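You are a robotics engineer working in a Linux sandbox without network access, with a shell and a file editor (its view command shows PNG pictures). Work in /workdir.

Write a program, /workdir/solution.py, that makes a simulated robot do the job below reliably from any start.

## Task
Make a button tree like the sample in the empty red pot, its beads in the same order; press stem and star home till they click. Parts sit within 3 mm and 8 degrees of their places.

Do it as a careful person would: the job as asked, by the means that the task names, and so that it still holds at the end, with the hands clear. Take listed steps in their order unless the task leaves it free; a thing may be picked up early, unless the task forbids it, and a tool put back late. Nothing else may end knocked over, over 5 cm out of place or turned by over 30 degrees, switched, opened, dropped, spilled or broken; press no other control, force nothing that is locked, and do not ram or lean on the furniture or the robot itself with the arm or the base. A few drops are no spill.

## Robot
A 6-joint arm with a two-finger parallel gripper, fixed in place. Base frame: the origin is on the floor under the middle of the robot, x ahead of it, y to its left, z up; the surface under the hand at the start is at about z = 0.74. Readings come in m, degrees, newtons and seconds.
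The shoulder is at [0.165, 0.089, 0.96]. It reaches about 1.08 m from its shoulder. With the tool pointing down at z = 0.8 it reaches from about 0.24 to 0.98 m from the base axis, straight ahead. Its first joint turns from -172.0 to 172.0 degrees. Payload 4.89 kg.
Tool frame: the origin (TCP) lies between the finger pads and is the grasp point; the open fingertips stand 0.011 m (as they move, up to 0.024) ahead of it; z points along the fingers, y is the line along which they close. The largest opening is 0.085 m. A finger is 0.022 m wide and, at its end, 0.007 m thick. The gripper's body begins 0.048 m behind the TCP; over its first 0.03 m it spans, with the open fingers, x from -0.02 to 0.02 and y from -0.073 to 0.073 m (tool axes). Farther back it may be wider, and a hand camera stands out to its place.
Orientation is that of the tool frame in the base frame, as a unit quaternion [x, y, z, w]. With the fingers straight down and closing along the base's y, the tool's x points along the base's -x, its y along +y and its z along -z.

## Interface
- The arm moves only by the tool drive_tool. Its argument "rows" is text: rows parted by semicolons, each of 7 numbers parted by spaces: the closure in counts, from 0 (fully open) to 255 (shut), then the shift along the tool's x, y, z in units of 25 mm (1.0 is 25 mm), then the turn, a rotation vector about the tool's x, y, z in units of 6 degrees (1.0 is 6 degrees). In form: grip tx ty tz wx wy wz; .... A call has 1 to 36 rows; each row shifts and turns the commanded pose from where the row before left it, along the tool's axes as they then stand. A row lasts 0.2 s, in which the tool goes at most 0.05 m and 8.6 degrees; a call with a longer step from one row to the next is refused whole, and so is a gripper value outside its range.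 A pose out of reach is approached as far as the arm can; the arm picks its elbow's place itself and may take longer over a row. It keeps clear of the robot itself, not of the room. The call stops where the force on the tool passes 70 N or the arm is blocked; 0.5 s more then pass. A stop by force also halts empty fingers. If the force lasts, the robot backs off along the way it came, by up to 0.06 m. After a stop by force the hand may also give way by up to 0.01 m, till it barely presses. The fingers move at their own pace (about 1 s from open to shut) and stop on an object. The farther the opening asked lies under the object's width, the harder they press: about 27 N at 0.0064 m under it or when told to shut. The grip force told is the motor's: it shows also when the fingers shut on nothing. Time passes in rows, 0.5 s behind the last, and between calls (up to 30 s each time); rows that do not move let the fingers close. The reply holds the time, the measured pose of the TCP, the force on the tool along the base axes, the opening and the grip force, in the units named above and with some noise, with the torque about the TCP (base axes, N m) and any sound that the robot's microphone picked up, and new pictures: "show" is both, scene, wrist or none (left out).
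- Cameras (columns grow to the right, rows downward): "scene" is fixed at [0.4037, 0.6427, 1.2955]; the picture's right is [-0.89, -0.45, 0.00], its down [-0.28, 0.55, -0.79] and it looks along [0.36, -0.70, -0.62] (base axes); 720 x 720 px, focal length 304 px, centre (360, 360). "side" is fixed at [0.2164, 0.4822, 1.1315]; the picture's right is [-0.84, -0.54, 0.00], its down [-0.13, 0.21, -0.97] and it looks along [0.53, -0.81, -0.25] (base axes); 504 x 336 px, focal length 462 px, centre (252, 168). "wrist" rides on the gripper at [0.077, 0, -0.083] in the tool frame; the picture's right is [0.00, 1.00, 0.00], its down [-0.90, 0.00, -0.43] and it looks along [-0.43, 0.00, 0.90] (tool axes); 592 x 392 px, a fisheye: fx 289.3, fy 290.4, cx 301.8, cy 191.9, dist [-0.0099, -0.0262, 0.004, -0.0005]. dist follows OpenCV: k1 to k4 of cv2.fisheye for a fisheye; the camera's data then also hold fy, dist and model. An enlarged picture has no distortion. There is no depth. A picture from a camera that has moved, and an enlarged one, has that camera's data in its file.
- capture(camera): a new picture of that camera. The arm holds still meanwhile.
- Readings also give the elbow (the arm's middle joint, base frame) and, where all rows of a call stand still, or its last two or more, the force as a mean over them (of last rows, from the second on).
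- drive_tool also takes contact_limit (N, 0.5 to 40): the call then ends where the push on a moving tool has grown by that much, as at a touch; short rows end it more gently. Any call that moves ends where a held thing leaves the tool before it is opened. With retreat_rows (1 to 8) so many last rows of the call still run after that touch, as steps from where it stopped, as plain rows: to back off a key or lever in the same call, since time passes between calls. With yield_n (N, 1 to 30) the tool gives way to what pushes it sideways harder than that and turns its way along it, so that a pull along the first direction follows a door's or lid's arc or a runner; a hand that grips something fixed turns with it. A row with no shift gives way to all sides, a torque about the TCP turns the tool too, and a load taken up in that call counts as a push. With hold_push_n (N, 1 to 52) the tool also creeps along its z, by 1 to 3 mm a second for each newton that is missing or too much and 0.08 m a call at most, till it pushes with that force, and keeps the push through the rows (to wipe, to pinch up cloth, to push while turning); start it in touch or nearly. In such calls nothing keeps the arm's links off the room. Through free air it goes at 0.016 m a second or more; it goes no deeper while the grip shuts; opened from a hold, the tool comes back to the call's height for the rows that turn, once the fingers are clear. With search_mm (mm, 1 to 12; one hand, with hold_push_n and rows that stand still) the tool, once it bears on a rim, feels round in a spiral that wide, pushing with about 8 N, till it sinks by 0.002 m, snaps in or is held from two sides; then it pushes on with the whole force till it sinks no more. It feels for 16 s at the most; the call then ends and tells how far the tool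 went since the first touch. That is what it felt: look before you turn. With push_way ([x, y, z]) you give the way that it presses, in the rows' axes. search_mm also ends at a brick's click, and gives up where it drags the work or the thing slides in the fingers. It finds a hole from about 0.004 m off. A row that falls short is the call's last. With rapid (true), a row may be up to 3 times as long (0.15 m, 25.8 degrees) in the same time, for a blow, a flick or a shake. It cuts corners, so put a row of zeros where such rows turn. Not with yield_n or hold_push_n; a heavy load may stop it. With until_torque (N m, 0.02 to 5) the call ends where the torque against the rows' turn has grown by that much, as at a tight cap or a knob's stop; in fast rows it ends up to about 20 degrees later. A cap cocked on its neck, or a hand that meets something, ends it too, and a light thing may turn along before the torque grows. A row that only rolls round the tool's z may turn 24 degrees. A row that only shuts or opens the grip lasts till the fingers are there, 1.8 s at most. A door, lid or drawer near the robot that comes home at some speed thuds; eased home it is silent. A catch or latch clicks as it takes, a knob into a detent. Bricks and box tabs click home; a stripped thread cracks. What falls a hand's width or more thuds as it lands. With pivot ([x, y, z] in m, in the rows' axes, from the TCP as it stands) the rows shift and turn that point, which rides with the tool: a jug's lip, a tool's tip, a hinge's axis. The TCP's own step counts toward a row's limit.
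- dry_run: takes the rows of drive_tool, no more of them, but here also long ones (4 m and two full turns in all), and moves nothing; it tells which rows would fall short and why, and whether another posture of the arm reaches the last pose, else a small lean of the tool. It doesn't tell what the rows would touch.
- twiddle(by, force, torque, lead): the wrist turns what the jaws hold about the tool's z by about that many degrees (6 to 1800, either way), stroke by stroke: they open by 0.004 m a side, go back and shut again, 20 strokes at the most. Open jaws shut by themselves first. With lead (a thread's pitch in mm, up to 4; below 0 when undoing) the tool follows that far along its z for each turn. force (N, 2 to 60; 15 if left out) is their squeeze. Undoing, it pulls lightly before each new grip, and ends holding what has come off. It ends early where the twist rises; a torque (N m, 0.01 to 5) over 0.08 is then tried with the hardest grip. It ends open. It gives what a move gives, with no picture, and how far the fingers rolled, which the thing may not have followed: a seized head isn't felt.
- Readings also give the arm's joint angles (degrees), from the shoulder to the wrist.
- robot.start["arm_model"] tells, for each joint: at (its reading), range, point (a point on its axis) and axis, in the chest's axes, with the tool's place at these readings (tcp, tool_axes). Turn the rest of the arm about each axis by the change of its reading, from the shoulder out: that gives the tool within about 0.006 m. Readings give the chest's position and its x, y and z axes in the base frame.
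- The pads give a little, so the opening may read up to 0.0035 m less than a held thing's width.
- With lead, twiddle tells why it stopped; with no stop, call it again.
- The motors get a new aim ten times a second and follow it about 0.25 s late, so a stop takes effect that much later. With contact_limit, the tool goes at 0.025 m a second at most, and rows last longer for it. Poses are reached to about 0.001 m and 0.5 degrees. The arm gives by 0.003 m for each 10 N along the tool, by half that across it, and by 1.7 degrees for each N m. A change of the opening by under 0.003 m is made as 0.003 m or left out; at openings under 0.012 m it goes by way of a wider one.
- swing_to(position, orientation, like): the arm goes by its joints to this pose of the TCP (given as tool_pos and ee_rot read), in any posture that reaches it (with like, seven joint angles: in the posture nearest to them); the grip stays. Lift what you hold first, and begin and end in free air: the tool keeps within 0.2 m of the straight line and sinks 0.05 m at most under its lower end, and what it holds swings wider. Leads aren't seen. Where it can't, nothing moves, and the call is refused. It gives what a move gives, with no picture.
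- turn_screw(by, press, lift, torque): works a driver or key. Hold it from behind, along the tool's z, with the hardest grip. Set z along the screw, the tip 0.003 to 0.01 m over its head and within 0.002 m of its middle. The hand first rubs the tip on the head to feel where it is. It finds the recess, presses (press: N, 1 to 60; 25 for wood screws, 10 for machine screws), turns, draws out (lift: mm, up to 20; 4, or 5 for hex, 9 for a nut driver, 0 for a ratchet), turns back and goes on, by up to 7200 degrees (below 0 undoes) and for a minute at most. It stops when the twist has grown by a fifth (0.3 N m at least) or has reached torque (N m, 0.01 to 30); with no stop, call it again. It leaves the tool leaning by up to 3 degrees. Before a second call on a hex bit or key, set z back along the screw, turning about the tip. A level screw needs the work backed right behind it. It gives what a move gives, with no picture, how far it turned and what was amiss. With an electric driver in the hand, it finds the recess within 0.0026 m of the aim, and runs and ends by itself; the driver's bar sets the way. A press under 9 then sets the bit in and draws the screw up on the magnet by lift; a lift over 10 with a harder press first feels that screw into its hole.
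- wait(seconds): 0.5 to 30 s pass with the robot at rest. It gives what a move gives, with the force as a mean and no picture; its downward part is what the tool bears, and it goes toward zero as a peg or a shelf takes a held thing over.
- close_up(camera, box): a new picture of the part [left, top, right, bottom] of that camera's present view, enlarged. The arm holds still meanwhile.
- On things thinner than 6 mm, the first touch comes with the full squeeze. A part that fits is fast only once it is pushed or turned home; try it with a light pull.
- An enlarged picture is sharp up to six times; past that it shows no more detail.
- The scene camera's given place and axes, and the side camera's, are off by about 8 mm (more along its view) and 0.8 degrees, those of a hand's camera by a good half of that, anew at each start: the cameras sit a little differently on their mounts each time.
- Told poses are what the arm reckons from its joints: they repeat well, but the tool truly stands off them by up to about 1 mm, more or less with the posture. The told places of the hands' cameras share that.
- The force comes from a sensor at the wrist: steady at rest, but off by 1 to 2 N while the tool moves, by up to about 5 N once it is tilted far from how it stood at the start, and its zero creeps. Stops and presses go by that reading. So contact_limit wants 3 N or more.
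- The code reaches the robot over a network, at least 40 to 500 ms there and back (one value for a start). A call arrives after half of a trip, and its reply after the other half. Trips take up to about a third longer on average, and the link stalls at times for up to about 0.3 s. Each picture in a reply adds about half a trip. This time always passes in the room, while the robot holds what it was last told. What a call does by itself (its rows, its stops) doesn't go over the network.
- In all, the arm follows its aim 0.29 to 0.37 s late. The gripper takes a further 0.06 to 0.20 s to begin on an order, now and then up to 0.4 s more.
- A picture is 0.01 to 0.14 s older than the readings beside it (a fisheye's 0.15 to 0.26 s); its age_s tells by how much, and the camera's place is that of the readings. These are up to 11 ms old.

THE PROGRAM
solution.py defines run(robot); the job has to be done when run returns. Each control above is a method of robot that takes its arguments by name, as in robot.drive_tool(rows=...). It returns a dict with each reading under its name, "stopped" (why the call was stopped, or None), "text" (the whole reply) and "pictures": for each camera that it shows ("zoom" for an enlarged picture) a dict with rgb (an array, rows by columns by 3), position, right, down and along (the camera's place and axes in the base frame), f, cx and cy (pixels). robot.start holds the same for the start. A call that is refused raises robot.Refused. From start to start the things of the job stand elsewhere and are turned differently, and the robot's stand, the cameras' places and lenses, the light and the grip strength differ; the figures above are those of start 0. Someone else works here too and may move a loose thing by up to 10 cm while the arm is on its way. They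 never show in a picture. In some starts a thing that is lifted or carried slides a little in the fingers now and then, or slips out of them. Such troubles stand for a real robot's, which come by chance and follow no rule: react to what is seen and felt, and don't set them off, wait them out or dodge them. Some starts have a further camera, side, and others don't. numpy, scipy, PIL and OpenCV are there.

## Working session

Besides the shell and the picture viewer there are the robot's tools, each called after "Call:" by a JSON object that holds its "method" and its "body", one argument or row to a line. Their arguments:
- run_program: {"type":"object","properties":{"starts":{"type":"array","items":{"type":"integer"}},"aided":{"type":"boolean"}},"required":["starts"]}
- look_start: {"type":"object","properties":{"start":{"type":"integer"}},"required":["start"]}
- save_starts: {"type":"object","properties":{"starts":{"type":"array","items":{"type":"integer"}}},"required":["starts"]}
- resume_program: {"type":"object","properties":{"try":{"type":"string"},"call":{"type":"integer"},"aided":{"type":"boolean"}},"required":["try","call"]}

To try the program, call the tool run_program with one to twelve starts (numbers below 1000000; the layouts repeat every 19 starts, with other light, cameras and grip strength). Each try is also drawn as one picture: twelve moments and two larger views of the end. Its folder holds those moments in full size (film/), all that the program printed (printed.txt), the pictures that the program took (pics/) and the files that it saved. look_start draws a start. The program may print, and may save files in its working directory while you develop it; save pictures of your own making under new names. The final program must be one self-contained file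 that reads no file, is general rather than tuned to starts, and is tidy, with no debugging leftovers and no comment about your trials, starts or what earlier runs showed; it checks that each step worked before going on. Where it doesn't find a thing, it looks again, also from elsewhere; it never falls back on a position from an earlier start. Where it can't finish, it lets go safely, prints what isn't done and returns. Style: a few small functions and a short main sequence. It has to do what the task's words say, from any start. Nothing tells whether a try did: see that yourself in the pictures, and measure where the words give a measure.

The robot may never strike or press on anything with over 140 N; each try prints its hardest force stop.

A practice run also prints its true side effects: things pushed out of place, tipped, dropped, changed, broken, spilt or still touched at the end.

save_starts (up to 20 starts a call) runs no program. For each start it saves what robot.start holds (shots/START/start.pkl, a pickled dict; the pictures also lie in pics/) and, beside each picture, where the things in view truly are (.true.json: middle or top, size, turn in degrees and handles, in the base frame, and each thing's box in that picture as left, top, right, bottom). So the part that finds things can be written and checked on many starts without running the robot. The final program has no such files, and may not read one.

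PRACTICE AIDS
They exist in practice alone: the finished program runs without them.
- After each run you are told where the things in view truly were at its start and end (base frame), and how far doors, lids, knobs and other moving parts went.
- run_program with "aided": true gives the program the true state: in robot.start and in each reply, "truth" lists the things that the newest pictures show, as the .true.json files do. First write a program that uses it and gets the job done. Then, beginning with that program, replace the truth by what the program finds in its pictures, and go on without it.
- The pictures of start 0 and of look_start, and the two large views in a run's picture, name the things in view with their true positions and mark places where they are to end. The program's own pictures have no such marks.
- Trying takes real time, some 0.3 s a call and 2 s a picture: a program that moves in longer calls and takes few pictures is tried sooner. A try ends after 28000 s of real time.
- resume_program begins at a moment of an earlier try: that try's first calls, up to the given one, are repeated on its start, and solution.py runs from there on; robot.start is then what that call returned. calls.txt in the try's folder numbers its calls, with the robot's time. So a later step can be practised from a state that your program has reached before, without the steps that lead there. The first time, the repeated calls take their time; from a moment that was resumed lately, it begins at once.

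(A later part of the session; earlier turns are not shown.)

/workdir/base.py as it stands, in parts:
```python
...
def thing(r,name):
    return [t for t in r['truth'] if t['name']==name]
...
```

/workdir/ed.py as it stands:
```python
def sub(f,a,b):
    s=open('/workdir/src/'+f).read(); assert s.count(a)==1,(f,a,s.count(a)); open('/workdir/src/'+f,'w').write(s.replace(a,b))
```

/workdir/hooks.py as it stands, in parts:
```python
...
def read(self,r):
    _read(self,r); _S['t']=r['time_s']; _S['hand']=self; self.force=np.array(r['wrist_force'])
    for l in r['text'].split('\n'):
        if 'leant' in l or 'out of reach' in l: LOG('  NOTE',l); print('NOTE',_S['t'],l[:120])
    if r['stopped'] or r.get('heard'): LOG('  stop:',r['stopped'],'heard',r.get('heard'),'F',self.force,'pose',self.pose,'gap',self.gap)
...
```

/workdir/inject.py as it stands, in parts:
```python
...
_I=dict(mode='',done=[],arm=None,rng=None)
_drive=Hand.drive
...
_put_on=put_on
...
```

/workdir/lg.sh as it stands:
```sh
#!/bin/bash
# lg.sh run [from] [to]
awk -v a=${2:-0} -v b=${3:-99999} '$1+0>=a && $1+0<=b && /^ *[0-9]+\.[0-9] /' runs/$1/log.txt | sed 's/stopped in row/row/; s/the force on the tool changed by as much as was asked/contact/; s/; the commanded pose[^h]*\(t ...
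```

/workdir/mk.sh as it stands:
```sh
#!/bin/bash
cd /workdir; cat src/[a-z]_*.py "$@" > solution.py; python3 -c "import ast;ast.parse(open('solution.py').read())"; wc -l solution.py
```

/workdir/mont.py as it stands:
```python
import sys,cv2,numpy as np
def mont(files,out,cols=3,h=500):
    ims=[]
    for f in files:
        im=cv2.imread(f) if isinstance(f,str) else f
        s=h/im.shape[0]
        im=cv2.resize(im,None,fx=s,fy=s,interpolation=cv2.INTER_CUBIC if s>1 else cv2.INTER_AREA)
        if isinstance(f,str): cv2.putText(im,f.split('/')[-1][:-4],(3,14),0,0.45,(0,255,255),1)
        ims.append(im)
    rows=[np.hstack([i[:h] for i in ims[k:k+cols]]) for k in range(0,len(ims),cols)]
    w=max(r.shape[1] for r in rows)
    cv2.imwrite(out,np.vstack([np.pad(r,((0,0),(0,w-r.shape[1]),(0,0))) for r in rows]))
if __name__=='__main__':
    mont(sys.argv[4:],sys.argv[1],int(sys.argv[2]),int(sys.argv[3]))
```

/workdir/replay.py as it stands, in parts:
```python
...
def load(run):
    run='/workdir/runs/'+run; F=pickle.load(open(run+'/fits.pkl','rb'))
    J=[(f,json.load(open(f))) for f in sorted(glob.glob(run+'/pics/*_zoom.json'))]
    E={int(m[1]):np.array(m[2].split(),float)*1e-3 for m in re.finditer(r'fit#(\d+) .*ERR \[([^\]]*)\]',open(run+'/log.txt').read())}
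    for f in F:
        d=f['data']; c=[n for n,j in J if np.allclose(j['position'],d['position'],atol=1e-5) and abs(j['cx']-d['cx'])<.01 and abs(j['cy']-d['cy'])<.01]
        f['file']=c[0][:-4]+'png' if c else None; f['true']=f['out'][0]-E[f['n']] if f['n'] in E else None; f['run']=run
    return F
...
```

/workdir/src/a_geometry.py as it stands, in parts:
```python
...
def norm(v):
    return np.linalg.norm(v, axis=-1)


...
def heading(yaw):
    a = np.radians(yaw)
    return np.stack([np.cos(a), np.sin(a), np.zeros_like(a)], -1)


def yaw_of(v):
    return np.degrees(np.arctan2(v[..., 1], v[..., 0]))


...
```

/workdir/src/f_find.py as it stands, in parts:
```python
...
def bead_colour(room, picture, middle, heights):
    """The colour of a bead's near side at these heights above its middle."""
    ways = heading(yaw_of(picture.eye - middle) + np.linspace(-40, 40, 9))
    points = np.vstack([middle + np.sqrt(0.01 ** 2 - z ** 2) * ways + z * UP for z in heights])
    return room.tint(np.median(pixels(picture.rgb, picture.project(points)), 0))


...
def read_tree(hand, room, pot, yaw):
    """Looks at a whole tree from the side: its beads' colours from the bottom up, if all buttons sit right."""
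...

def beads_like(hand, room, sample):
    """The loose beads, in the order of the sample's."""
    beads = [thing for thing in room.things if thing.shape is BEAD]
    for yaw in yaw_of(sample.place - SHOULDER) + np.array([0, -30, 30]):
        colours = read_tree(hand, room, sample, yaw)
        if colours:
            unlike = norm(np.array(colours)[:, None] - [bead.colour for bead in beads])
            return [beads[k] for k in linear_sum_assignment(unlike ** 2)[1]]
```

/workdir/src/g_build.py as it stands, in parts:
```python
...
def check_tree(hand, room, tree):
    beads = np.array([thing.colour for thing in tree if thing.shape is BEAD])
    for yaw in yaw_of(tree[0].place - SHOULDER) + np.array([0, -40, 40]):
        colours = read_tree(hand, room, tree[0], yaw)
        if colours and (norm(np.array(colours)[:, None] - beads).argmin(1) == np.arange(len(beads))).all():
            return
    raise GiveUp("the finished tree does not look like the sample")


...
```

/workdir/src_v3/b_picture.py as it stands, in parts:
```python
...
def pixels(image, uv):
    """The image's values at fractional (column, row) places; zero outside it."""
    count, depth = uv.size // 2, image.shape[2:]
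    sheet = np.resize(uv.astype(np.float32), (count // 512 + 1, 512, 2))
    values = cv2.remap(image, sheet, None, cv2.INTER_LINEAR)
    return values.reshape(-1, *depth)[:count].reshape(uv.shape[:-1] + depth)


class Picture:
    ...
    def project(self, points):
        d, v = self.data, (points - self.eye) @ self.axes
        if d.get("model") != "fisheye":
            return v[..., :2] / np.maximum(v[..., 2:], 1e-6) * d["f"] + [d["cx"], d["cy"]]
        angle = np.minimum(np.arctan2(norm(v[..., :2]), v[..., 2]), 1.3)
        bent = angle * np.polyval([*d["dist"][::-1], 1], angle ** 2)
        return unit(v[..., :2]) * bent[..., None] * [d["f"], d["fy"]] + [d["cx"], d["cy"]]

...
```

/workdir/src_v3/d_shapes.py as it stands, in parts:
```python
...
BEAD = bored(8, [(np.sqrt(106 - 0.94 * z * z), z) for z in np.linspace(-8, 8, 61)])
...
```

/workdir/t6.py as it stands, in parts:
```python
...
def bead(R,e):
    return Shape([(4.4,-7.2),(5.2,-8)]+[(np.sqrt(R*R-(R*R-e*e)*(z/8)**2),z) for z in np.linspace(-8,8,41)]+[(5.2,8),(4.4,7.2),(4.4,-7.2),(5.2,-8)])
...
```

```bash
cd /workdir && cat > /tmp/e.py <<'EOF'
import sys,re; sys.path.insert(0,'/workdir')
from ed import sub
sub('f_find.py','''    """The colour of a bead's near side at these heights above its middle."""
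    ways = heading(yaw_of(picture.eye - middle) + np.linspace(-40, 40, 9))''','''    """The colour of a bead's near side at these heights above its middle, without its glare."""
    ways = heading(yaw_of(picture.eye - middle) + np.linspace(-60, 60, 13))''')
sub('f_find.py','np.median(pixels(picture.rgb, picture.project(points)), 0))','np.percentile(pixels(picture.rgb, picture.project(points)), 20, 0))')
sub('g_build.py','''        if colours and (norm(np.array(colours)[:, None] - beads).argmin(1) == np.arange(len(beads))).all():''','''        if colours and alike(colours, beads) == beads:''')
sub('g_build.py','''    beads = np.array([thing.colour for thing in tree if thing.shape is BEAD])''','''    beads = [thing for thing in tree if thing.shape is BEAD]''')
sub('f_find.py','''def beads_like(hand, room, sample):''','''def alike(colours, beads):
    """The beads, in the order that matches these colours best."""
    unlike = norm(np.array(colours)[:, None] - [bead.colour for bead in beads])
    return [beads[k] for k in linear_sum_assignment(unlike ** 2)[1]]


def beads_like(hand, room, sample):''')
sub('f_find.py','''        colours = read_tree(hand, room, sample, yaw)
        if colours:
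            unlike = norm(np.array(colours)[:, None] - [bead.colour for bead in beads])
            return [beads[k] for k in linear_sum_assignment(unlike ** 2)[1]]
''','''        if colours := read_tree(hand, room, sample, yaw):
            return alike(colours, beads)
''')
EOF
python3 /tmp/e.py; cat inject.py mki.py; grep -n "slipped out" runs/0{10_start0,21_start15}/log.txt | head -3; ./lg.sh 021_start15 483 530 | head -20;  ./lg.sh 010_start0 499 560 | grep -v " go " | head
```

```text
# ======== development: deliberate drops
_POS=@POS@
_MODES=@MODES@
_I=dict(mode='',done=[],arm=None,rng=None)
_drive=Hand.drive
def drive(self,steps,**o):
    if _I['arm'] is None or not self.load: return _drive(self,steps,**o)
    k=int(_I['arm']*(len(steps)-2)); _I['arm']=None; op=int(round(255*(1-min(self.gap+0.012,OPEN)/OPEN)))
    LOG('  INJECT drop at row',k,'of',len(steps))
    rows='; '.join(f"{self.closure if i<k else op} "+' '.join(f'{v:.4f}' for v in s) for i,s in enumerate(steps[:k+4]))
    self.read(self.robot.drive_tool(rows=rows)); _drive(self,[[0]*6]); self.stopped='injected'
Hand.drive=drive
_put_on=put_on
def put_on(hand,room,tree,thing):
    if thing not in _I['done'] and thing.name in _I['mode']:
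        _I['done'].append(thing); _I['arm']=_I['rng'].uniform(0,0.9)
    return _put_on(hand,room,tree,thing)
_add=add
def add(hand,room,tree,thing):
    if 'flip' in _I['mode'] and thing.name=='button': thing.axes=rotation([0,np.pi,0])
    try: return _add(hand,room,tree,thing)
    finally:
        if 'only' in _I['mode'] and thing.name=='stem': raise Failed('test over')
_run2=run
def run(robot):
    p=np.array(robot.start['tool_pos']); s=min(_POS,key=lambda s:norm(p-_POS[s])); _I['mode']=_MODES.get(s,''); _I['rng']=np.random.default_rng(int(p[0]*1e4)+@SEED@)
    LOG('MODE',s,_I['mode']); _run2(robot)
import sys,pickle,subprocess
modes={int(a.split('=')[0]):a.split('=')[1] for a in sys.argv[2:]}
pos={s:list(map(float,pickle.load(open(f'/workdir/shots/{s}/start.pkl','rb'))['tool_pos'])) for s in modes}
open('/tmp/inj.py','w').write(open('/workdir/inject.py').read().replace('@POS@',repr(pos)).replace('@MODES@',repr(modes)).replace('@SEED@',sys.argv[1]))
subprocess.run(['/workdir/mk.sh','hooks.py','/tmp/inj.py'])
runs/010_start0/log.txt:195: 293.8 !!! go Failed: the button slipped out
runs/010_start0/log.txt:196: 293.8 !!! hover Failed: the button slipped out
runs/010_start0/log.txt:197: 293.8 !!! start_on Failed: the button slipped out
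 483.1 stop: row 9: the held thing left the tool heard thud F [ 0. -0.6 1. ] pose [ 0.5493 -0.1335 0.9893 -0.0003 -0.1146] gap 0.0313
 483.1 !!! go Failed: the button slipped out
 483.1 !!! start_on Failed: the button slipped out
 483.1 !!! put_on Failed: the button slipped out
 483.1 sits_on ('button', ([ 0.8528, -0.0509, 0.7445])) call 181
 483.1 go [ 0.5168 -0.1346 0.979 0. 30. ] call 181
 487.0 fit#99 B43 m=0.15 at [ 0.5482 -0.1352 0.8588] moved [-1.9 -0.7 -7.7] ax [0. 0.] ERR [-2.8 -0.2 17.8] tilt 0
 487.0 -> NOT ON
 487.0 find_again ('button', ([ 0.8528, -0.0509, 0.7445])) call 183
 487.0 survey call 183
 487.0 go [ 0.5 0. 1.18 0. 15. ] call 183
 491.6 go [ 0.5404 0.0401 1.1231 0. -10. ] call 185
 495.4 go [ 0.5404 -0.1913 1.1231 0. -10. ] call 187
 499.8 go [ 0.7828 -0.1913 1.1233 0. -5. ] call 189
 504.1 go [ 0.7828 0.0401 1.1233 0. -5. ] call 191
 508.5 -> [ 0.243 -0.447] [1.039 0.604] [ 0.6587 -0.0756 0.74 ]
 508.5 identify [ 0.545 -0.0425 0.74 ] call 193
 508.5 go [ 0.5161 -0.0425 0.9741 0. 5. ] call 193
 514.4 fit#100 REEL m=0.20 at [ 0.541 -0.0464 0.753 ] moved [-4. -3.9 0. ] ax [0. 0.] ERR [-10. 88.6 -46. ] tilt 0
 514.4 fit#101 B58 m=0.17 at [ 0.5472 -0.041 0.7445] moved [2.2 1.5 0. ] ax [0. 0.] ERR [-0.8 1. 0.5] tilt 180
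 499.2 stop: row 14: the held thing left the tool heard thud F [0. 0.1 0.5] pose [ 0.4926 -0.273 0.9886 0.1139 -0.2288] gap 0.0283
 499.2 !!! start_on Failed: the button slipped out
 499.2 !!! thread Failed: the button slipped out
 499.2 find_again ('button', ([ 0.8 , -0.4114, 0.7445])) call 201
 499.2 survey call 201
 520.1 -> [ 0.293 -0.597] [1.089 0.604] [ 0.6975 -0.2475 0.74 ]
 520.1 identify [ 0.705 -0.39 0.74 ] 0.028546824651646478 call 211
 525.9 fit#107 B58 m=0.11 at [ 0.6991 -0.3972 0.7445] moved [-5.9 -7.2 0. ] ax [0. 0.] ERR [106.1 40.8 0.5] tilt 0
 525.9 fit#108 B50 m=0.08 at [ 0.7025 -0.3889 0.7445] moved [-2.5 1.1 0. ] ax [0. 0.] ERR [109.5 49.1 0.5] tilt 0
 525.9 fit#109 B43 m=0.09 at [ 0.6959 -0.3914 0.7445] moved [-9.1 -1.4 0. ] ax [0. 0.] ERR [102.9 46.6 0.5] tilt 0
```

```bash
cd /workdir && python3 - <<'EOF'
s=open('inject.py').read()
s=s.replace("""    k=int(_I['arm']*(len(steps)-2)); _I['arm']=None;""","""    if _I['arm']>=len(steps): _I['arm']-=len(steps); return _drive(self,steps,**o)
    k=_I['arm']; _I['arm']=None;""").replace("_I['rng'].uniform(0,0.9)","int(_I['rng'].integers(4,36))").replace("""'of',len(steps))""","""'of',len(steps),self.load.name)""")
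s=s.replace("""    return _put_on(hand,room,tree,thing)""","""    try: return _put_on(hand,room,tree,thing)
    finally: _I['arm']=None""")
open('inject.py','w').write(s)
EOF
python3 mki.py 1 1=bead,button,reel,star 3=bead,button,star 6=bead,button,reel,star 7=bead,button,star 9=stem,bead,button,reel,star 11=bead,button,star
```

```text
1342 solution.py
```

Call:
{"method": "run_program", "body": {
  "starts": [1,3,6,7,9,11],
  "aided": true
}}

```text
start 1: the program ran to its end; ended at 933 s after 429 calls; force stops 0; side effects: none; picture: runs/028_start1/film.png
truly, at the start (base frame, m): empty tree pot middle [0.732, -0.165, 0.763], turned -7.0 degrees; trunk reel middle [0.588, -0.263, 0.753], turned -18.0 degrees; largest tree button middle [0.46, -0.406, 0.745], turned 73.0 degrees; barrel bead middle [0.87, -0.046, 0.748], turned -58.0 degrees; large tree button middle [0.555, -0.363, 0.745], turned -177.0 degrees; barrel bead middle [0.479, -0.022, 0.748], turned 52.0 degrees; medium tree button middle [0.92, -0.442, 0.745], turned 102.0 degrees; barrel bead middle [0.792, -0.257, 0.748], turned -67.0 degrees; small tree button middle [0.506, -0.115, 0.744], turned -180.0 degrees; barrel bead middle [0.918, -0.145, 0.748], turned -51.0 degrees; smallest tree button middle [0.593, -0.199, 0.744], turned 113.0 degrees; barrel bead middle [0.723, -0.275, 0.748], turned -85.0 degrees; tree stem middle [0.824, -0.365, 0.839], turned -119.0 degrees; tree star middle [0.779, -0.34, 0.786], turned -119.0 degrees; large turntable middle [0.66, 0.118, 0.757], turned -65.0 degrees; long spacer middle [0.6, 0.247, 0.762], turned -90.0 degrees
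truly, at the end (base frame, m): empty tree pot middle [0.732, -0.165, 0.763], turned -7.0 degrees; trunk reel middle [0.732, -0.166, 0.799], turned -18.0 degrees; largest tree button middle [0.732, -0.166, 0.816], turned 95.0 degrees; barrel bead middle [0.731, -0.166, 0.829], turned -63.0 degrees; large tree button middle [0.92, -0.213, 0.765], turned 155.0 degrees; barrel bead middle [0.479, -0.022, 0.748], turned 52.0 degrees; medium tree button middle [0.92, -0.442, 0.745], turned 102.0 degrees; barrel bead middle [0.792, -0.257, 0.748], turned -67.0 degrees; small tree button middle [0.506, -0.115, 0.744], turned -180.0 degrees; barrel bead middle [0.918, -0.145, 0.748], turned -51.0 degrees; smallest tree button middle [0.593, -0.199, 0.744], turned 113.0 degrees; barrel bead middle [0.723, -0.275, 0.748], turned -85.0 degrees; tree stem middle [0.732, -0.166, 0.855], turned -89.0 degrees; tree star middle [0.779, -0.34, 0.786], turned -120.0 degrees
Once more: the reel slipped out.
Once more: the button slipped out.
Once more: the bead slipped out.
Once more: the button slipped out.
Once more: the fingers missed the button.
Once more: the fingers missed the button.
Once more: the fingers missed the button.
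Once more: the fingers missed the button.
Once more: the fingers missed the button.
Once more: the fingers missed the button.
Once more: the fingers missed the button.
Once more: the fingers missed the button.
Once more: the fingers missed the button.
Once more: the fingers missed the button.
Once more: the fingers missed the button.
The tree is not done, as the button could not be put on. 4 of its 13 pieces are on.

start 3: the program ran to its end; ended at 494 s after 170 calls; force stops 0; side effects: tree largest on the floor; picture: runs/028_start3/film.png
truly, at the start (base frame, m): empty tree pot middle [0.439, -0.058, 0.763], turned 116.0 degrees; trunk reel middle [0.862, -0.042, 0.753], turned -17.0 degrees; largest tree button middle [0.81, -0.352, 0.745], turned -46.0 degrees; barrel bead middle [0.739, -0.247, 0.748], turned 100.0 degrees; large tree button middle [0.681, -0.135, 0.745], turned -29.0 degrees; barrel bead middle [0.524, -0.415, 0.748], turned 72.0 degrees; medium tree button middle [0.865, -0.117, 0.745], turned -30.0 degrees; barrel bead middle [0.635, -0.203, 0.748], turned -125.0 degrees; small tree button middle [0.561, -0.366, 0.744], turned 77.0 degrees; barrel bead middle [0.533, -0.105, 0.748], turned 50.0 degrees; smallest tree button middle [0.69, -0.447, 0.744], turned 35.0 degrees; barrel bead middle [0.611, -0.073, 0.748], turned 64.0 degrees; tree stem middle [0.687, -0.324, 0.839], turned -64.0 degrees; tree star middle [0.64, -0.347, 0.786], turned -64.0 degrees; long spacer middle [0.55, 0.247, 0.762], turned -90.0 degrees; large turntable middle [0.61, 0.118, 0.757], turned -65.0 degrees
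truly, at the end (base frame, m): empty tree pot middle [0.439, -0.058, 0.763], turned 116.0 degrees; trunk reel middle [0.44, -0.058, 0.799], turned -26.0 degrees; largest tree button middle [0.279, -0.092, 0.004], turned 110.0 degrees; barrel bead middle [0.739, -0.247, 0.748], turned 100.0 degrees; large tree button middle [0.681, -0.135, 0.745], turned -29.0 degrees; barrel bead middle [0.524, -0.415, 0.748], turned 72.0 degrees; medium tree button middle [0.865, -0.117, 0.745], turned -30.0 degrees; barrel bead middle [0.635, -0.203, 0.748], turned -125.0 degrees; small tree button middle [0.561, -0.366, 0.744], turned 77.0 degrees; barrel bead middle [0.533, -0.105, 0.748], turned 50.0 degrees; smallest tree button middle [0.69, -0.447, 0.744], turned 35.0 degrees; barrel bead middle [0.611, -0.073, 0.748], turned 64.0 degrees; tree stem middle [0.439, -0.057, 0.855], turned -65.0 degrees; tree star middle [0.64, -0.347, 0.786], turned -64.0 degrees
Once more: the button slipped out.
The tree is not done, as the button cannot be found. 2 of its 13 pieces are on.

start 6: the program ran to its end; ended at 419 s after 175 calls; force stops 0; side effects: none; picture: runs/028_start6/film.png
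truly, at the start (base frame, m): empty tree pot middle [0.691, -0.168, 0.763], turned 13.0 degrees; trunk reel middle [0.501, -0.257, 0.753], turned -16.0 degrees; largest tree button middle [0.373, -0.396, 0.745], turned 164.0 degrees; barrel bead middle [0.814, -0.103, 0.748], turned -10.0 degrees; large tree button middle [0.771, -0.284, 0.745], turned 177.0 degrees; barrel bead middle [0.67, -0.056, 0.748], turned -147.0 degrees; medium tree button middle [0.847, -0.335, 0.745], turned -152.0 degrees; barrel bead middle [0.554, -0.079, 0.748], turned 149.0 degrees; small tree button middle [0.627, -0.294, 0.744], turned 65.0 degrees; barrel bead middle [0.524, -0.176, 0.748], turned 10.0 degrees; smallest tree button middle [0.444, -0.255, 0.744], turned 151.0 degrees; barrel bead middle [0.614, -0.348, 0.748], turned 68.0 degrees; tree stem middle [0.704, -0.449, 0.839], turned -111.0 degrees; tree star middle [0.656, -0.43, 0.786], turned -111.0 degrees; stem holder middle [0.68, -0.439, 0.757], turned -111.0 degrees
truly, at the end (base frame, m): empty tree pot middle [0.691, -0.168, 0.763], turned 13.0 degrees; trunk reel middle [0.691, -0.189, 0.799], turned -18.0 degrees; largest tree button middle [0.373, -0.396, 0.745], turned 164.0 degrees; barrel bead middle [0.814, -0.103, 0.748], turned -10.0 degrees; large tree button middle [0.771, -0.284, 0.745], turned 177.0 degrees; barrel bead middle [0.67, -0.056, 0.748], turned -147.0 degrees; medium tree button middle [0.847, -0.335, 0.745], turned -152.0 degrees; barrel bead middle [0.554, -0.079, 0.748], turned 149.0 degrees; small tree button middle [0.627, -0.294, 0.744], turned 65.0 degrees; barrel bead middle [0.524, -0.176, 0.748], turned 10.0 degrees; smallest tree button middle [0.444, -0.255, 0.744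], turned 151.0 degrees; barrel bead middle [0.614, -0.348, 0.748], turned 68.0 degrees; tree stem middle [0.692, -0.168, 0.855], turned -61.0 degrees; tree star middle [0.655, -0.43, 0.786], turned -111.0 degrees
Once more: the reel slipped out.
The tree is not done, as the reel cannot be found. 1 of its 13 pieces are on.

start 7: the program ran to its end; ended at 319 s after 143 calls; force stops 0; side effects: none; picture: runs/028_start7/film.png
truly, at the start (base frame, m): empty tree pot middle [0.801, -0.179, 0.763], turned -87.0 degrees; trunk reel middle [0.904, -0.092, 0.753], turned -116.0 degrees; largest tree button middle [0.816, -0.313, 0.745], turned 6.0 degrees; barrel bead middle [0.748, -0.017, 0.748], turned -111.0 degrees; large tree button middle [0.658, -0.222, 0.745], turned -179.0 degrees; barrel bead middle [0.576, -0.12, 0.748], turned 43.0 degrees; medium tree button middle [0.544, -0.306, 0.745], turned 86.0 degrees; barrel bead middle [0.732, -0.098, 0.748], turned 147.0 degrees; small tree button middle [0.939, -0.245, 0.744], turned 2.0 degrees; barrel bead middle [0.873, -0.041, 0.748], turned 79.0 degrees; smallest tree button middle [0.799, -0.056, 0.744], turned 89.0 degrees; barrel bead middle [0.881, -0.181, 0.748], turned -80.0 degrees; tree stem middle [0.762, -0.424, 0.839], turned -116.0 degrees; tree star middle [0.716, -0.4, 0.786], turned -116.0 degrees
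truly, at the end (base frame, m): empty tree pot middle [0.801, -0.179, 0.763], turned -87.0 degrees; trunk reel middle [0.904, -0.092, 0.753], turned -116.0 degrees; largest tree button middle [0.816, -0.313, 0.745], turned 6.0 degrees; barrel bead middle [0.748, -0.017, 0.748], turned -111.0 degrees; large tree button middle [0.658, -0.222, 0.745], turned -179.0 degrees; barrel bead middle [0.576, -0.12, 0.748], turned 43.0 degrees; medium tree button middle [0.544, -0.306, 0.745], turned 86.0 degrees; barrel bead middle [0.732, -0.098, 0.748], turned 147.0 degrees; small tree button middle [0.939, -0.245, 0.744], turned 2.0 degrees; barrel bead middle [0.873, -0.041, 0.748], turned 79.0 degrees; smallest tree button middle [0.799, -0.056, 0.744], turned 89.0 degrees; barrel bead middle [0.881, -0.181, 0.748], turned -80.0 degrees; tree stem middle [0.882, -0.232, 0.744], turned 99.0 degrees; tree star middle [0.716, -0.4, 0.786], turned -116.0 degrees
Once more: the stem does not go on.
Once more: the stem does not go on.
Once more: the arm has no room to take the stem.
Once more: the arm has no room to take the stem.
Once more: the arm has no room to take the stem.
Once more: the arm has no room to take the stem.
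Once more: the arm has no room to take the stem.
Once more: the arm has no room to take the stem.
Once more: the arm has no room to take the stem.
Once more: the arm has no room to take the stem.
Once more: the arm has no room to take the stem.
Once more: the arm has no room to take the stem.
Once more: the arm has no room to take the stem.
Once more: the arm has no room to take the stem.
Once more: the arm has no room to take the stem.
Once more: the arm has no room to take the stem.
Once more: the arm has no room to take the stem.
Once more: the arm has no room to take the stem.
Once more: the arm has no room to take the stem.
Once more: the arm has no room to take the stem.
Once more: the arm has no room to take the stem.
The tree is not done, as the stem could not be put on. 0 of its 13 pieces are on.

start 9: the program ran to its end; ended at 265 s after 121 calls; force stops 0; side effects: none; picture: runs/028_start9/film.png
truly, at the start (base frame, m): empty tree pot middle [0.483, -0.135, 0.763], turned -106.0 degrees; trunk reel middle [0.871, -0.032, 0.753], turned -85.0 degrees; largest tree button middle [0.733, -0.192, 0.745], turned 161.0 degrees; barrel bead middle [0.557, -0.274, 0.748], turned -44.0 degrees; large tree button middle [0.646, -0.37, 0.745], turned -18.0 degrees; barrel bead middle [0.855, -0.095, 0.748], turned 33.0 degrees; medium tree button middle [0.619, -0.118, 0.745], turned -43.0 degrees; barrel bead middle [0.912, -0.364, 0.748], turned 46.0 degrees; small tree button middle [0.773, -0.08, 0.744], turned 156.0 degrees; barrel bead middle [0.809, -0.166, 0.748], turned 162.0 degrees; smallest tree button middle [0.605, -0.298, 0.744], turned 1.0 degrees; barrel bead middle [0.573, -0.445, 0.748], turned -71.0 degrees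; tree stem middle [0.822, -0.477, 0.839], turned -91.0 degrees; tree star middle [0.77, -0.476, 0.786], turned -91.0 degrees
truly, at the end (base frame, m): empty tree pot middle [0.483, -0.135, 0.763], turned -106.0 degrees; trunk reel middle [0.871, -0.032, 0.753], turned -85.0 degrees; largest tree button middle [0.733, -0.192, 0.745], turned 161.0 degrees; barrel bead middle [0.557, -0.274, 0.748], turned -44.0 degrees; large tree button middle [0.646, -0.37, 0.745], turned -18.0 degrees; barrel bead middle [0.855, -0.095, 0.748], turned 33.0 degrees; medium tree button middle [0.619, -0.118, 0.745], turned -43.0 degrees; barrel bead middle [0.912, -0.364, 0.748], turned 46.0 degrees; small tree button middle [0.773, -0.08, 0.744], turned 156.0 degrees; barrel bead middle [0.809, -0.166, 0.748], turned 162.0 degrees; smallest tree button middle [0.605, -0.298, 0.744], turned 1.0 degrees; barrel bead middle [0.573, -0.445, 0.748], turned -71.0 degrees; tree stem middle [0.425, -0.24, 0.744], turned -142.0 degrees; tree star middle [0.77, -0.476, 0.786], turned -91.0 degrees
Once more: the stem slipped out.
Once more: the arm has no room to take the stem.
Once more: the arm has no room to take the stem.
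Once more: the arm has no room to take the stem.
Once more: the arm has no room to take the stem.
Once more: the arm has no room to take the stem.
Once more: the arm has no room to take the stem.
Once more: the arm has no room to take the stem.
Once more: the arm has no room to take the stem.
Once more: the arm has no room to take the stem.
Once more: the arm has no room to take the stem.
Once more: the arm has no room to take the stem.
Once more: the arm has no room to take the stem.
Once more: the arm has no room to take the stem.
Once more: the arm has no room to take the stem.
Once more: the arm has no room to take the stem.
Once more: the arm has no room to take the stem.
Once more: the arm has no room to take the stem.
Once more: the arm has no room to take the stem.
Once more: the arm has no room to take the stem.
Once more: the arm has no room to take the stem.
Once more: the arm has no room to take the stem.
The tree is not done, as the stem could not be put on. 0 of its 13 pieces are on.

start 11: the program ran to its end; ended at 1547 s after 683 calls; force stops 0; side effects: none; picture: runs/028_start11/film.png
truly, at the start (base frame, m): empty tree pot middle [0.641, -0.039, 0.763], turned 135.0 degrees; trunk reel middle [0.754, -0.196, 0.753], turned -61.0 degrees; largest tree button middle [0.543, -0.227, 0.745], turned -175.0 degrees; barrel bead middle [0.665, 0.097, 0.748], turned -160.0 degrees; large tree button middle [0.424, -0.254, 0.745], turned 179.0 degrees; barrel bead middle [0.785, 0.001, 0.748], turned -51.0 degrees; medium tree button middle [0.77, 0.071, 0.745], turned -132.0 degrees; barrel bead middle [0.437, -0.001, 0.748], turned -164.0 degrees; small tree button middle [0.557, -0.315, 0.744], turned -24.0 degrees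; barrel bead middle [0.771, -0.073, 0.748], turned 5.0 degrees; smallest tree button middle [0.834, -0.179, 0.744], turned -131.0 degrees; barrel bead middle [0.511, -0.012, 0.748], turned -146.0 degrees; tree stem middle [0.765, -0.279, 0.839], turned -101.0 degrees; tree star middle [0.714, -0.268, 0.786], turned -101.0 degrees; large turntable middle [0.61, 0.218, 0.757], turned -65.0 degrees; small turntable middle [0.767, 0.231, 0.754], turned -130.0 degrees
truly, at the end (base frame, m): empty tree pot middle [0.641, -0.039, 0.763], turned 135.0 degrees; trunk reel middle [0.641, -0.039, 0.799], turned -73.0 degrees; largest tree button middle [0.641, -0.039, 0.816], turned -171.0 degrees; barrel bead middle [0.641, -0.04, 0.829], turned -96.0 degrees; large tree button middle [0.641, -0.039, 0.841], turned -81.0 degrees; barrel bead middle [0.641, -0.039, 0.853], turned -34.0 degrees; medium tree button middle [0.642, -0.039, 0.866], turned -170.0 degrees; barrel bead middle [0.641, -0.039, 0.878], turned -178.0 degrees; small tree button middle [0.641, -0.039, 0.891], turned 61.0 degrees; barrel bead middle [0.641, -0.039, 0.903], turned 40.0 degrees; smallest tree button middle [0.897, -0.369, 0.754], turned 107.0 degrees; barrel bead middle [0.511, -0.012, 0.748], turned -146.0 degrees; tree stem middle [0.641, -0.039, 0.855], turned -49.0 degrees; tree star middle [0.715, -0.268, 0.786], turned -100.0 degrees
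Once more: the button slipped out.
Once more: the bead slipped out.
Once more: the button slipped out.
Once more: the bead slipped out.
Once more: the button slipped out.
Once more: the button had to be turned over.
Once more: the bead slipped out.
Once more: the button slipped out.
Once more: the bead slipped out.
Once more: the button slipped out.
Once more: the fingers missed the button.
Once more: the fingers missed the button.
Once more: the fingers missed the button.
Once more: the fingers missed the button.
Once more: the fingers missed the button.
Once more: the fingers missed the button.
Once more: the fingers missed the button.
Once more: the fingers missed the button.
Once more: the fingers missed the button.
Once more: the fingers missed the button.
Once more: the fingers missed the button.
The tree is not done, as the button could not be put on. 10 of its 13 pieces are on.
```

```bash
cd /workdir && ./lg.sh 028_start7 140 330 | grep -v "pick\|!!!" | head -70; ./lg.sh 028_start7 | grep -A10 calibrate | grep -v " go " | tail -3;  ./lg.sh 028_start7 0 100| grep "POT\|->"
```

```text
 144.7 fit#67 REEL m=0.21 at [ 0.5749 -0.1223 0.753 ] moved [-0.1 0.2 0. ] ax [0. 0.] ERR [-329.1 -30.3 0. ] tilt 0
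 144.7 fit#68 BEAD m=0.69 at [ 0.5761 -0.1213 0.748 ] moved [1.1 1.2 0. ] ax [0. 0.] ERR [ 0.1 -1.3 0. ] tilt 0
 144.7 fit#69 B36 m=0.21 at [ 0.5789 -0.1212 0.7445] moved [3.9 1.3 0. ] ax [0. 0.] ERR [-79.1 100.8 -0.5] tilt 0
 144.7 fit#70 B29 m=0.23 at [ 0.5777 -0.1231 0.7445] moved [ 2.7 -0.6 0. ] ax [0. 0.] ERR [-80.3 98.9 -0.5] tilt 0
 144.7 -> bead [0.34 0.32 0.34] [0. 0. 1.]
 144.7 identify [ 0.5425 -0.3075 0.74 ] call 58
 144.7 go [ 0.5136 -0.3075 0.9741 0. 5. ] call 58
 150.0 fit#71 REEL m=0.32 at [ 0.5374 -0.3058 0.753 ] moved [-5.1 1.7 0. ] ax [0. 0.] ERR [-366.6 -213.8 0. ] tilt 0
 150.0 fit#72 B58 m=0.27 at [ 0.544 -0.3075 0.7445] moved [1.5 0. 0. ] ax [0. 0.] ERR [ 0. -1.5 -0.5] tilt 0
 150.0 fit#73 B50 m=0.38 at [ 0.5441 -0.3076 0.7445] moved [ 1.6 -0.1 0. ] ax [0. 0.] ERR [ 0.1 -1.6 -0.5] tilt 0
 150.0 fit#74 B43 m=0.74 at [ 0.5441 -0.3075 0.7445] moved [1.6 0. 0. ] ax [0. 0.] ERR [ 0.1 -1.5 -0.5] tilt 0
 150.0 fit#75 B36 m=0.44 at [ 0.544 -0.3076 0.7445] moved [ 1.5 -0.1 0. ] ax [0. 0.] ERR [-0. -1.6 -0.5] tilt 0
 150.0 fit#76 B29 m=0.29 at [ 0.544 -0.3074 0.7445] moved [1.5 0.1 0. ] ax [0. 0.] ERR [-0. -1.4 -0.5] tilt 0
 150.0 -> button [0.12 0.58 0.3 ] [0. 0. 1.]
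 150.0 read_tree ('pot', ([ 1.0005, -0.1619, 0.763 ])) -9.76570161761487 call 60
 150.0 go [ 0.8333 -0.1324 0.9721 -10. 55. ] call 60
 157.0 fit#77 B58 m=0.57 at [ 1.0062 -0.1642 0.8175] moved [ 5.7 -2.3 1. ] ax [0. 0.] ERR [67.2 80.8 73.5] tilt 0
 157.0 fit#78 B50 m=0.58 at [ 1.0048 -0.164 0.843 ] moved [ 4.3 -2.1 1.5] ax [0. 0.] ERR [65.8 81. 99. ] tilt 0
 157.0 fit#79 B43 m=0.53 at [ 1.0043 -0.164 0.8678] moved [ 3.8 -2.1 1.3] ax [0. 0.] ERR [ 65.3 81. 123.8] tilt 0
 157.0 fit#80 B36 m=0.45 at [ 1.0038 -0.1639 0.8927] moved [ 3.3 -2. 1.2] ax [0. 0.] ERR [ 64.8 81.1 148.7] tilt 0
 157.0 fit#81 B29 m=0.41 at [ 1.0026 -0.1638 0.9176] moved [ 2.1 -1.9 1.1] ax [0. 0.] ERR [ 63.6 81.2 173.6] tilt 0
 157.0 -> [[0.78, 0.09, 0.13], [0.32, 0.33, 0.35], [0.1, 0.22, 0.68], [0.69, 0.27, 0.03], [0.46, 0.2, 0.33]]
 157.0 add ('stem', ([ 0.7626, -0.4257, 0.839 ])) call 62
 160.6 go [ 0.7603 -0.4194 0.9785 -70. 15. ] call 63
 164.9 fit#82 STEM m=0.55 at [ 0.7625 -0.4258 0.839 ] moved [-0.1 -0.1 0. ] ax [0. 0.] ERR [ 0.5 -1.8 0. ] tilt 0
 175.3 put_on ('stem', ([ 0.7625, -0.4258, 0.839 ])) call 69
 175.3 start_on 0.0 call 69
 175.3 look_at_top 0.326 0.0 call 69
 175.3 go [ 0.7531 -0.1808 1.0131 0. 10. ] call 69
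 179.6 fit#83 POT m=0.68 at [ 0.8007 -0.1805 0.763 ] moved [0.1 0.3 0. ] ax [0. 0.] ERR [-0.3 -1.5 0. ] tilt 0
 179.6 go [ 0.7941 -0.1806 0.9806 0. 14.6659] call 71
 183.0 fit#84 STEM m=0.64 at [ 0.8011 -0.182 0.8944] moved [-0.2 -0.5 -2.7] ax [-0.5 0.2] ERR [ 1.1 -2. -2.6] tilt 0
 185.3 lower [ 0.8007 -0.1805 0.789 ] 0.003 call 74
 187.3 -> foot off [-0.3 0.4 -0.4] F [-0.3 0.6 -0.2]
 187.3 lower [ 0.8007 -0.1805 0.781 ] 0.001 call 75
 190.0 stop: row 10: contact heard None F [-0.3 0.8 0.2] pose [ 0.7942 -0.1803 0.9626 -0.1988 14.3635] gap 0.0076
 190.0 -> foot off [-0.3 0.4 2.2] F [-0.3 0.8 0.2]
 192.5 put_on ('stem', ([ 0.7625, -0.4258, 0.839 ])) call 77
 192.5 start_on 0.0 call 77
 192.5 look_at_top 0.326 0.0 call 77
 192.5 go [ 0.7532 -0.1805 1.0131 0. 10. ] call 77
 195.2 fit#85 POT m=0.70 at [ 0.8009 -0.1807 0.763 ] moved [ 0.2 -0.2 0. ] ax [0. 0.] ERR [-0.1 -1.7 0. ] tilt 0
 195.2 go [ 0.7953 -0.1801 0.9834 0. 14.1564] call 79
 198.6 fit#86 STEM m=0.64 at [ 0.8009 -0.1811 0.8971] moved [ 0.1 -0.2 0.4] ax [-0.3 -0. ] ERR [ 0.9 -2.1 -1.9] tilt 1
 200.9 lower [ 0.8009 -0.1807 0.789 ] 0.003 call 82
 202.9 -> foot off [ 0.2 -0.7 -0.5] F [-0.7 0.9 0.3]
 202.9 lower [ 0.8009 -0.1807 0.781 ] 0.001 call 83
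 205.7 stop: row 10: contact heard None F [0. 0.7 0.6] pose [ 0.7958 -0.1793 0.9626 0. 13.6673] gap 0.0076
 205.7 -> foot off [-0.5 0.3 2.6] F [0. 0.7 0.6]
 208.1 put_on ('stem', ([ 0.7625, -0.4258, 0.839 ])) call 85
 208.1 start_on 0.0 call 85
 208.1 look_at_top 0.326 0.0 call 85
 208.1 go [ 0.7534 -0.1807 1.0131 0. 10. ] call 85
 210.8 fit#87 POT m=0.69 at [ 0.8005 -0.1807 0.763 ] moved [-0.4 0. 0. ] ax [0. 0.] ERR [-0.5 -1.7 0. ] tilt 0
 210.8 go [ 0.7953 -0.1796 0.983 0. 13.8566] call 87
 214.2 fit#88 STEM m=0.62 at [ 0.7998 -0.1808 0.8932] moved [ 0.2 0.1 -4. ] ax [0.2 0.2] ERR [ 0.8 -1.8 -6.8] tilt 1
 216.5 lower [ 0.8005 -0.1807 0.789 ] 0.003 call 90
 218.6 -> foot off [-0.2 -0.1 -0.1] F [-0.1 0.6 -0.1]
 218.6 lower [ 0.8005 -0.1807 0.781 ] 0.001 call 91
 221.6 -> foot off [-0.3 -0.4 -1.1] F [-0.2 0.8 -0.2]
 221.6 press_home call 92
 221.6 lower [ 0.8002 -0.181 0.767 ] 0.002 call 92
 223.1 stop: row 4: contact heard None F [0.1 0.8 0.4] pose [ 0.7939 -0.1808 0.9626 0.014 14.0086] gap 0.0076
 223.1 -> foot off [ 0. 0. 12.6] F [0.1 0.8 0.4]
 223.1 lower [ 0.8002 -0.181 0.746 ] 0.001 11 call 93
 225.3 stop: row 7: contact heard None F [-0.1 1. 0. ] pose [ 0.7947 -0.1807 0.9625 0.0139 13.8949] gap 0.0076
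 225.3 -> foot off [ 0.4 0.1 33.5] F [-0.1 1. 0. ]
 225.3 lower [ 0.8002 -0.181 0.746 ] 0.001 17 call 94
 228.3 stop: row 11: contact heard None F [-0.4 0.6 2. ] pose [ 0.795 -0.1809 0.9621 0.0139 13.8949] gap 0.0076
 228.3 -> foot off [ 0.7 -0.1 33.1] F [-0.4 0.6 2. ]
 46.9 fit#5 POT m=0.75 at [ 0.801 -0.1764 0.7701] moved [7.4 5.4 7.1] ax [0. 0.] ERR [0. 2.6 7.1] tilt 0
 51.7 fit#6 POT m=0.84 at [ 0.8064 -0.177 0.7668] moved [12.8 4.8 3.8] ax [0. 0.] ERR [5.4 2. 3.8] tilt 0
 58.4 fit#7 POT m=0.79 at [ 0.7976 -0.1786 0.77 ] moved [4. 3.2 7. ] ax [0. 0.] ERR [-3.4 0.4 7. ] tilt 0
 22.7 -> [ 0.333 -0.497] [1.1365 0.604 ] [ 0.8163 -0.1213 0.74 ]
 28.1 fit#1 POT m=0.61 at [ 1.0005 -0.1619 0.7651] moved [ 1.1 -0. 2.1] ax [0. 0.] ERR [199.5 17.1 2.1] tilt 0
 33.6 fit#2 POT m=0.83 at [ 0.7936 -0.1818 0.7658] moved [-0.1 -3.1 2.8] ax [0. 0.] ERR [-7.4 -2.8 2.8] tilt 0
 37.9 fit#3 POT m=0.83 at [ 0.7948 -0.1782 0.7679] moved [1.2 3.6 4.9] ax [0. 0.] ERR [-6.2 0.8 4.9] tilt 0
 41.8 fit#4 POT m=0.82 at [ 0.7938 -0.1788 0.7654] moved [0.2 3. 2.4] ax [0. 0.] ERR [-7.2 0.2 2.4] tilt 0
 46.9 fit#5 POT m=0.75 at [ 0.801 -0.1764 0.7701] moved [7.4 5.4 7.1] ax [0. 0.] ERR [0. 2.6 7.1] tilt 0
 51.7 fit#6 POT m=0.84 at [ 0.8064 -0.177 0.7668] moved [12.8 4.8 3.8] ax [0. 0.] ERR [5.4 2. 3.8] tilt 0
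 58.4 fit#7 POT m=0.79 at [ 0.7976 -0.1786 0.77 ] moved [4. 3.2 7. ] ax [0. 0.] ERR [-3.4 0.4 7. ] tilt 0
 63.6 fit#8 POT m=0.85 at [ 0.7966 -0.1861 0.7675] moved [ 3. -4.3 4.5] ax [0. 0.] ERR [-4.4 -7.1 4.5] tilt 0
 68.5 fit#9 POT m=0.79 at [ 0.8009 -0.1849 0.7702] moved [ 7.3 -3.1 7.2] ax [0. 0.] ERR [-0.1 -5.9 7.2] tilt 0
 68.5 -> [-4.7853 -1.6266 5.7123 0.7234 -3.1377 4.4194] [ 0.8006 -0.1808 0.763 ]
 96.5 -> button [0.13 0.61 0.26] [0. 0. 1.]
```

```bash
cd /workdir && python3 mont.py v/m.png 3 560 runs/028_start7/fit084.jpg runs/028_start7/fit086.jpg runs/028_start7/fit088.jpg; for r in runs/027*/ runs/028*/ runs/022*/; do ./lg.sh $(basename $r) | grep -A4 "look_at_top 0.326\|start_on" | grep -A3 "POT" | grep "POT\|STEM" | head -2 | awk '{$1="";$2="";printf "%s |", $0}' | sed 's/at \[[^]]*\]//g; s/tilt 0//g'; echo; done
```

```text
  POT m=0.70  moved [0.1 0. 0. ] ax [0. 0.] ERR [0.5 1. 0. ]  |  STEM m=0.72  moved [ 1.2 0.8 -0.7] ax [-0.1 0.2] ERR [ 1.2 1.1 -0.2]  |
  POT m=0.69  moved [-0.2 -0. 0. ] ax [0. 0.] ERR [ 0.7 -0.1 0. ]  |  STEM m=0.69  moved [-0.2 0.5 -0.1] ax [ 0.3 -0.1] ERR [ 1.3 -0.2 -0.6]  |
  POT m=0.70  moved [ 0.2 -0.3 0. ] ax [0. 0.] ERR [0.3 0.4 0. ]  |  STEM m=0.73  moved [ 0.1 0.9 -0.3] ax [-0.3 0.1] ERR [-0.3 1.1 0.1]  |
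  POT m=0.75  moved [ 0.4 -0.3 0. ] ax [0. 0.] ERR [ 1.7 -0.7 0. ]  |  STEM m=0.68  moved [ 0.6 -0.3 -0.8] ax [0.3 0.2] ERR [ 2.2 -0.3 -1.3]  |
  POT m=0.69  moved [-0.4 -0.2 0. ] ax [0. 0.] ERR [0.3 0.4 0. ]  |  STEM m=0.69  moved [ 0.8 0.9 -0.5] ax [0.1 0.3] ERR [ 0.8 0.8 -0.2]  |
  POT m=0.73  moved [-0.1 0.2 0. ] ax [0. 0.] ERR [-1.1 1.2 0. ]  |  STEM m=0.67  moved [0.2 1.1 0.5] ax [-0.1 0.3] ERR [-1.6 1.1 0.5]  |
  POT m=0.75  moved [-0.1 -0.3 0. ] ax [0. 0.] ERR [ 0.5 -2.5 0. ]  |  STEM m=0.69  moved [ 1.2 -1.1 -2.1] ax [0.5 0.3] ERR [ 1.7 -2. -2.5]  |
  POT m=0.69  moved [-0.2 0.1 0. ] ax [0. 0.] ERR [-0.7 -0.2 0. ]  |  STEM m=0.70  moved [ 1.3 -0.5 -2.6] ax [-0.3 0.3] ERR [-0. -0.5 -1.6]  |
  POT m=0.73  moved [ 0.1 -0. 0. ] ax [0. 0.] ERR [-0.2 0.8 0. ]  |  STEM m=0.70  moved [ 0.1 0.7 -0.3] ax [ 0. -0.2] ERR [-0.2 1.2 -0.5]  |
  POT m=0.73  moved [0.1 0.1 0. ] ax [0. 0.] ERR [0.6 1.2 0. ]  |  STEM m=0.68  moved [ 0.9 0.8 -0.5] ax [0.4 0.3] ERR [ 1. 1.1 -0.3] tilt 1 |
  POT m=0.72  moved [-0.2 -0.2 0. ] ax [0. 0.] ERR [ 0.3 -2.4 0. ]  |  STEM m=0.69  moved [ 0.4 -0.9 -1.4] ax [0.4 0.2] ERR [ 1.6 -1.9 -1.9]  |
  POT m=0.75  moved [ 0.1 -0.1 0. ] ax [0. 0.] ERR [-0.3 -1.2 0. ]  |  STEM m=0.68  moved [-0.9 -0.8 -0.9] ax [0.6 0.1] ERR [-0.3 -0.9 -1.3]  |
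  POT m=0.68  moved [0.1 0.3 0. ] ax [0. 0.] ERR [-0.3 -1.5 0. ]  |  STEM m=0.64  moved [-0.2 -0.5 -2.7] ax [-0.5 0.2] ERR [ 1.1 -2. -2.6]  |

  POT m=0.76  moved [ 0.1 -0.3 0. ] ax [0. 0.] ERR [1. 0.9 0. ]  |  STEM m=0.58  moved [ 0.3 0.9 -1.3] ax [0.1 0.5] ERR [ 1.3 0.5 -1.4]  |
  POT m=0.74  moved [ 0.1 -0.1 0. ] ax [0. 0.] ERR [-1.7 -0.9 0. ]  |  STEM m=0.69  moved [-0.6 -0.4 0.6] ax [-0.2 0.1] ERR [-0.8 -0.3 0.7]  |
  POT m=0.76  moved [-0.5 0.1 0. ] ax [0. 0.] ERR [ 0.2 -0.9 0. ]  |  STEM m=0.68  moved [-0.2 -0.8 -0.6] ax [0.5 0.2] ERR [ 1.7 -0.6 -0.4]  |

  POT m=0.70  moved [-0.3 -0.1 0. ] ax [0. 0.] ERR [-0.4 -0.7 0. ]  |  STEM m=0.72  moved [-0.8 -0.9 -1.5] ax [ 0. -0.1] ERR [ 0.4 -1. -1.5]  |
  POT m=0.75  moved [ 0.3 -0.1 0. ] ax [0. 0.] ERR [0.3 1.5 0. ]  |  STEM m=0.67  moved [-0.1 1.5 -0.2] ax [-0.3 0.1] ERR [ 0.4 2.2 -0.6]  |
```

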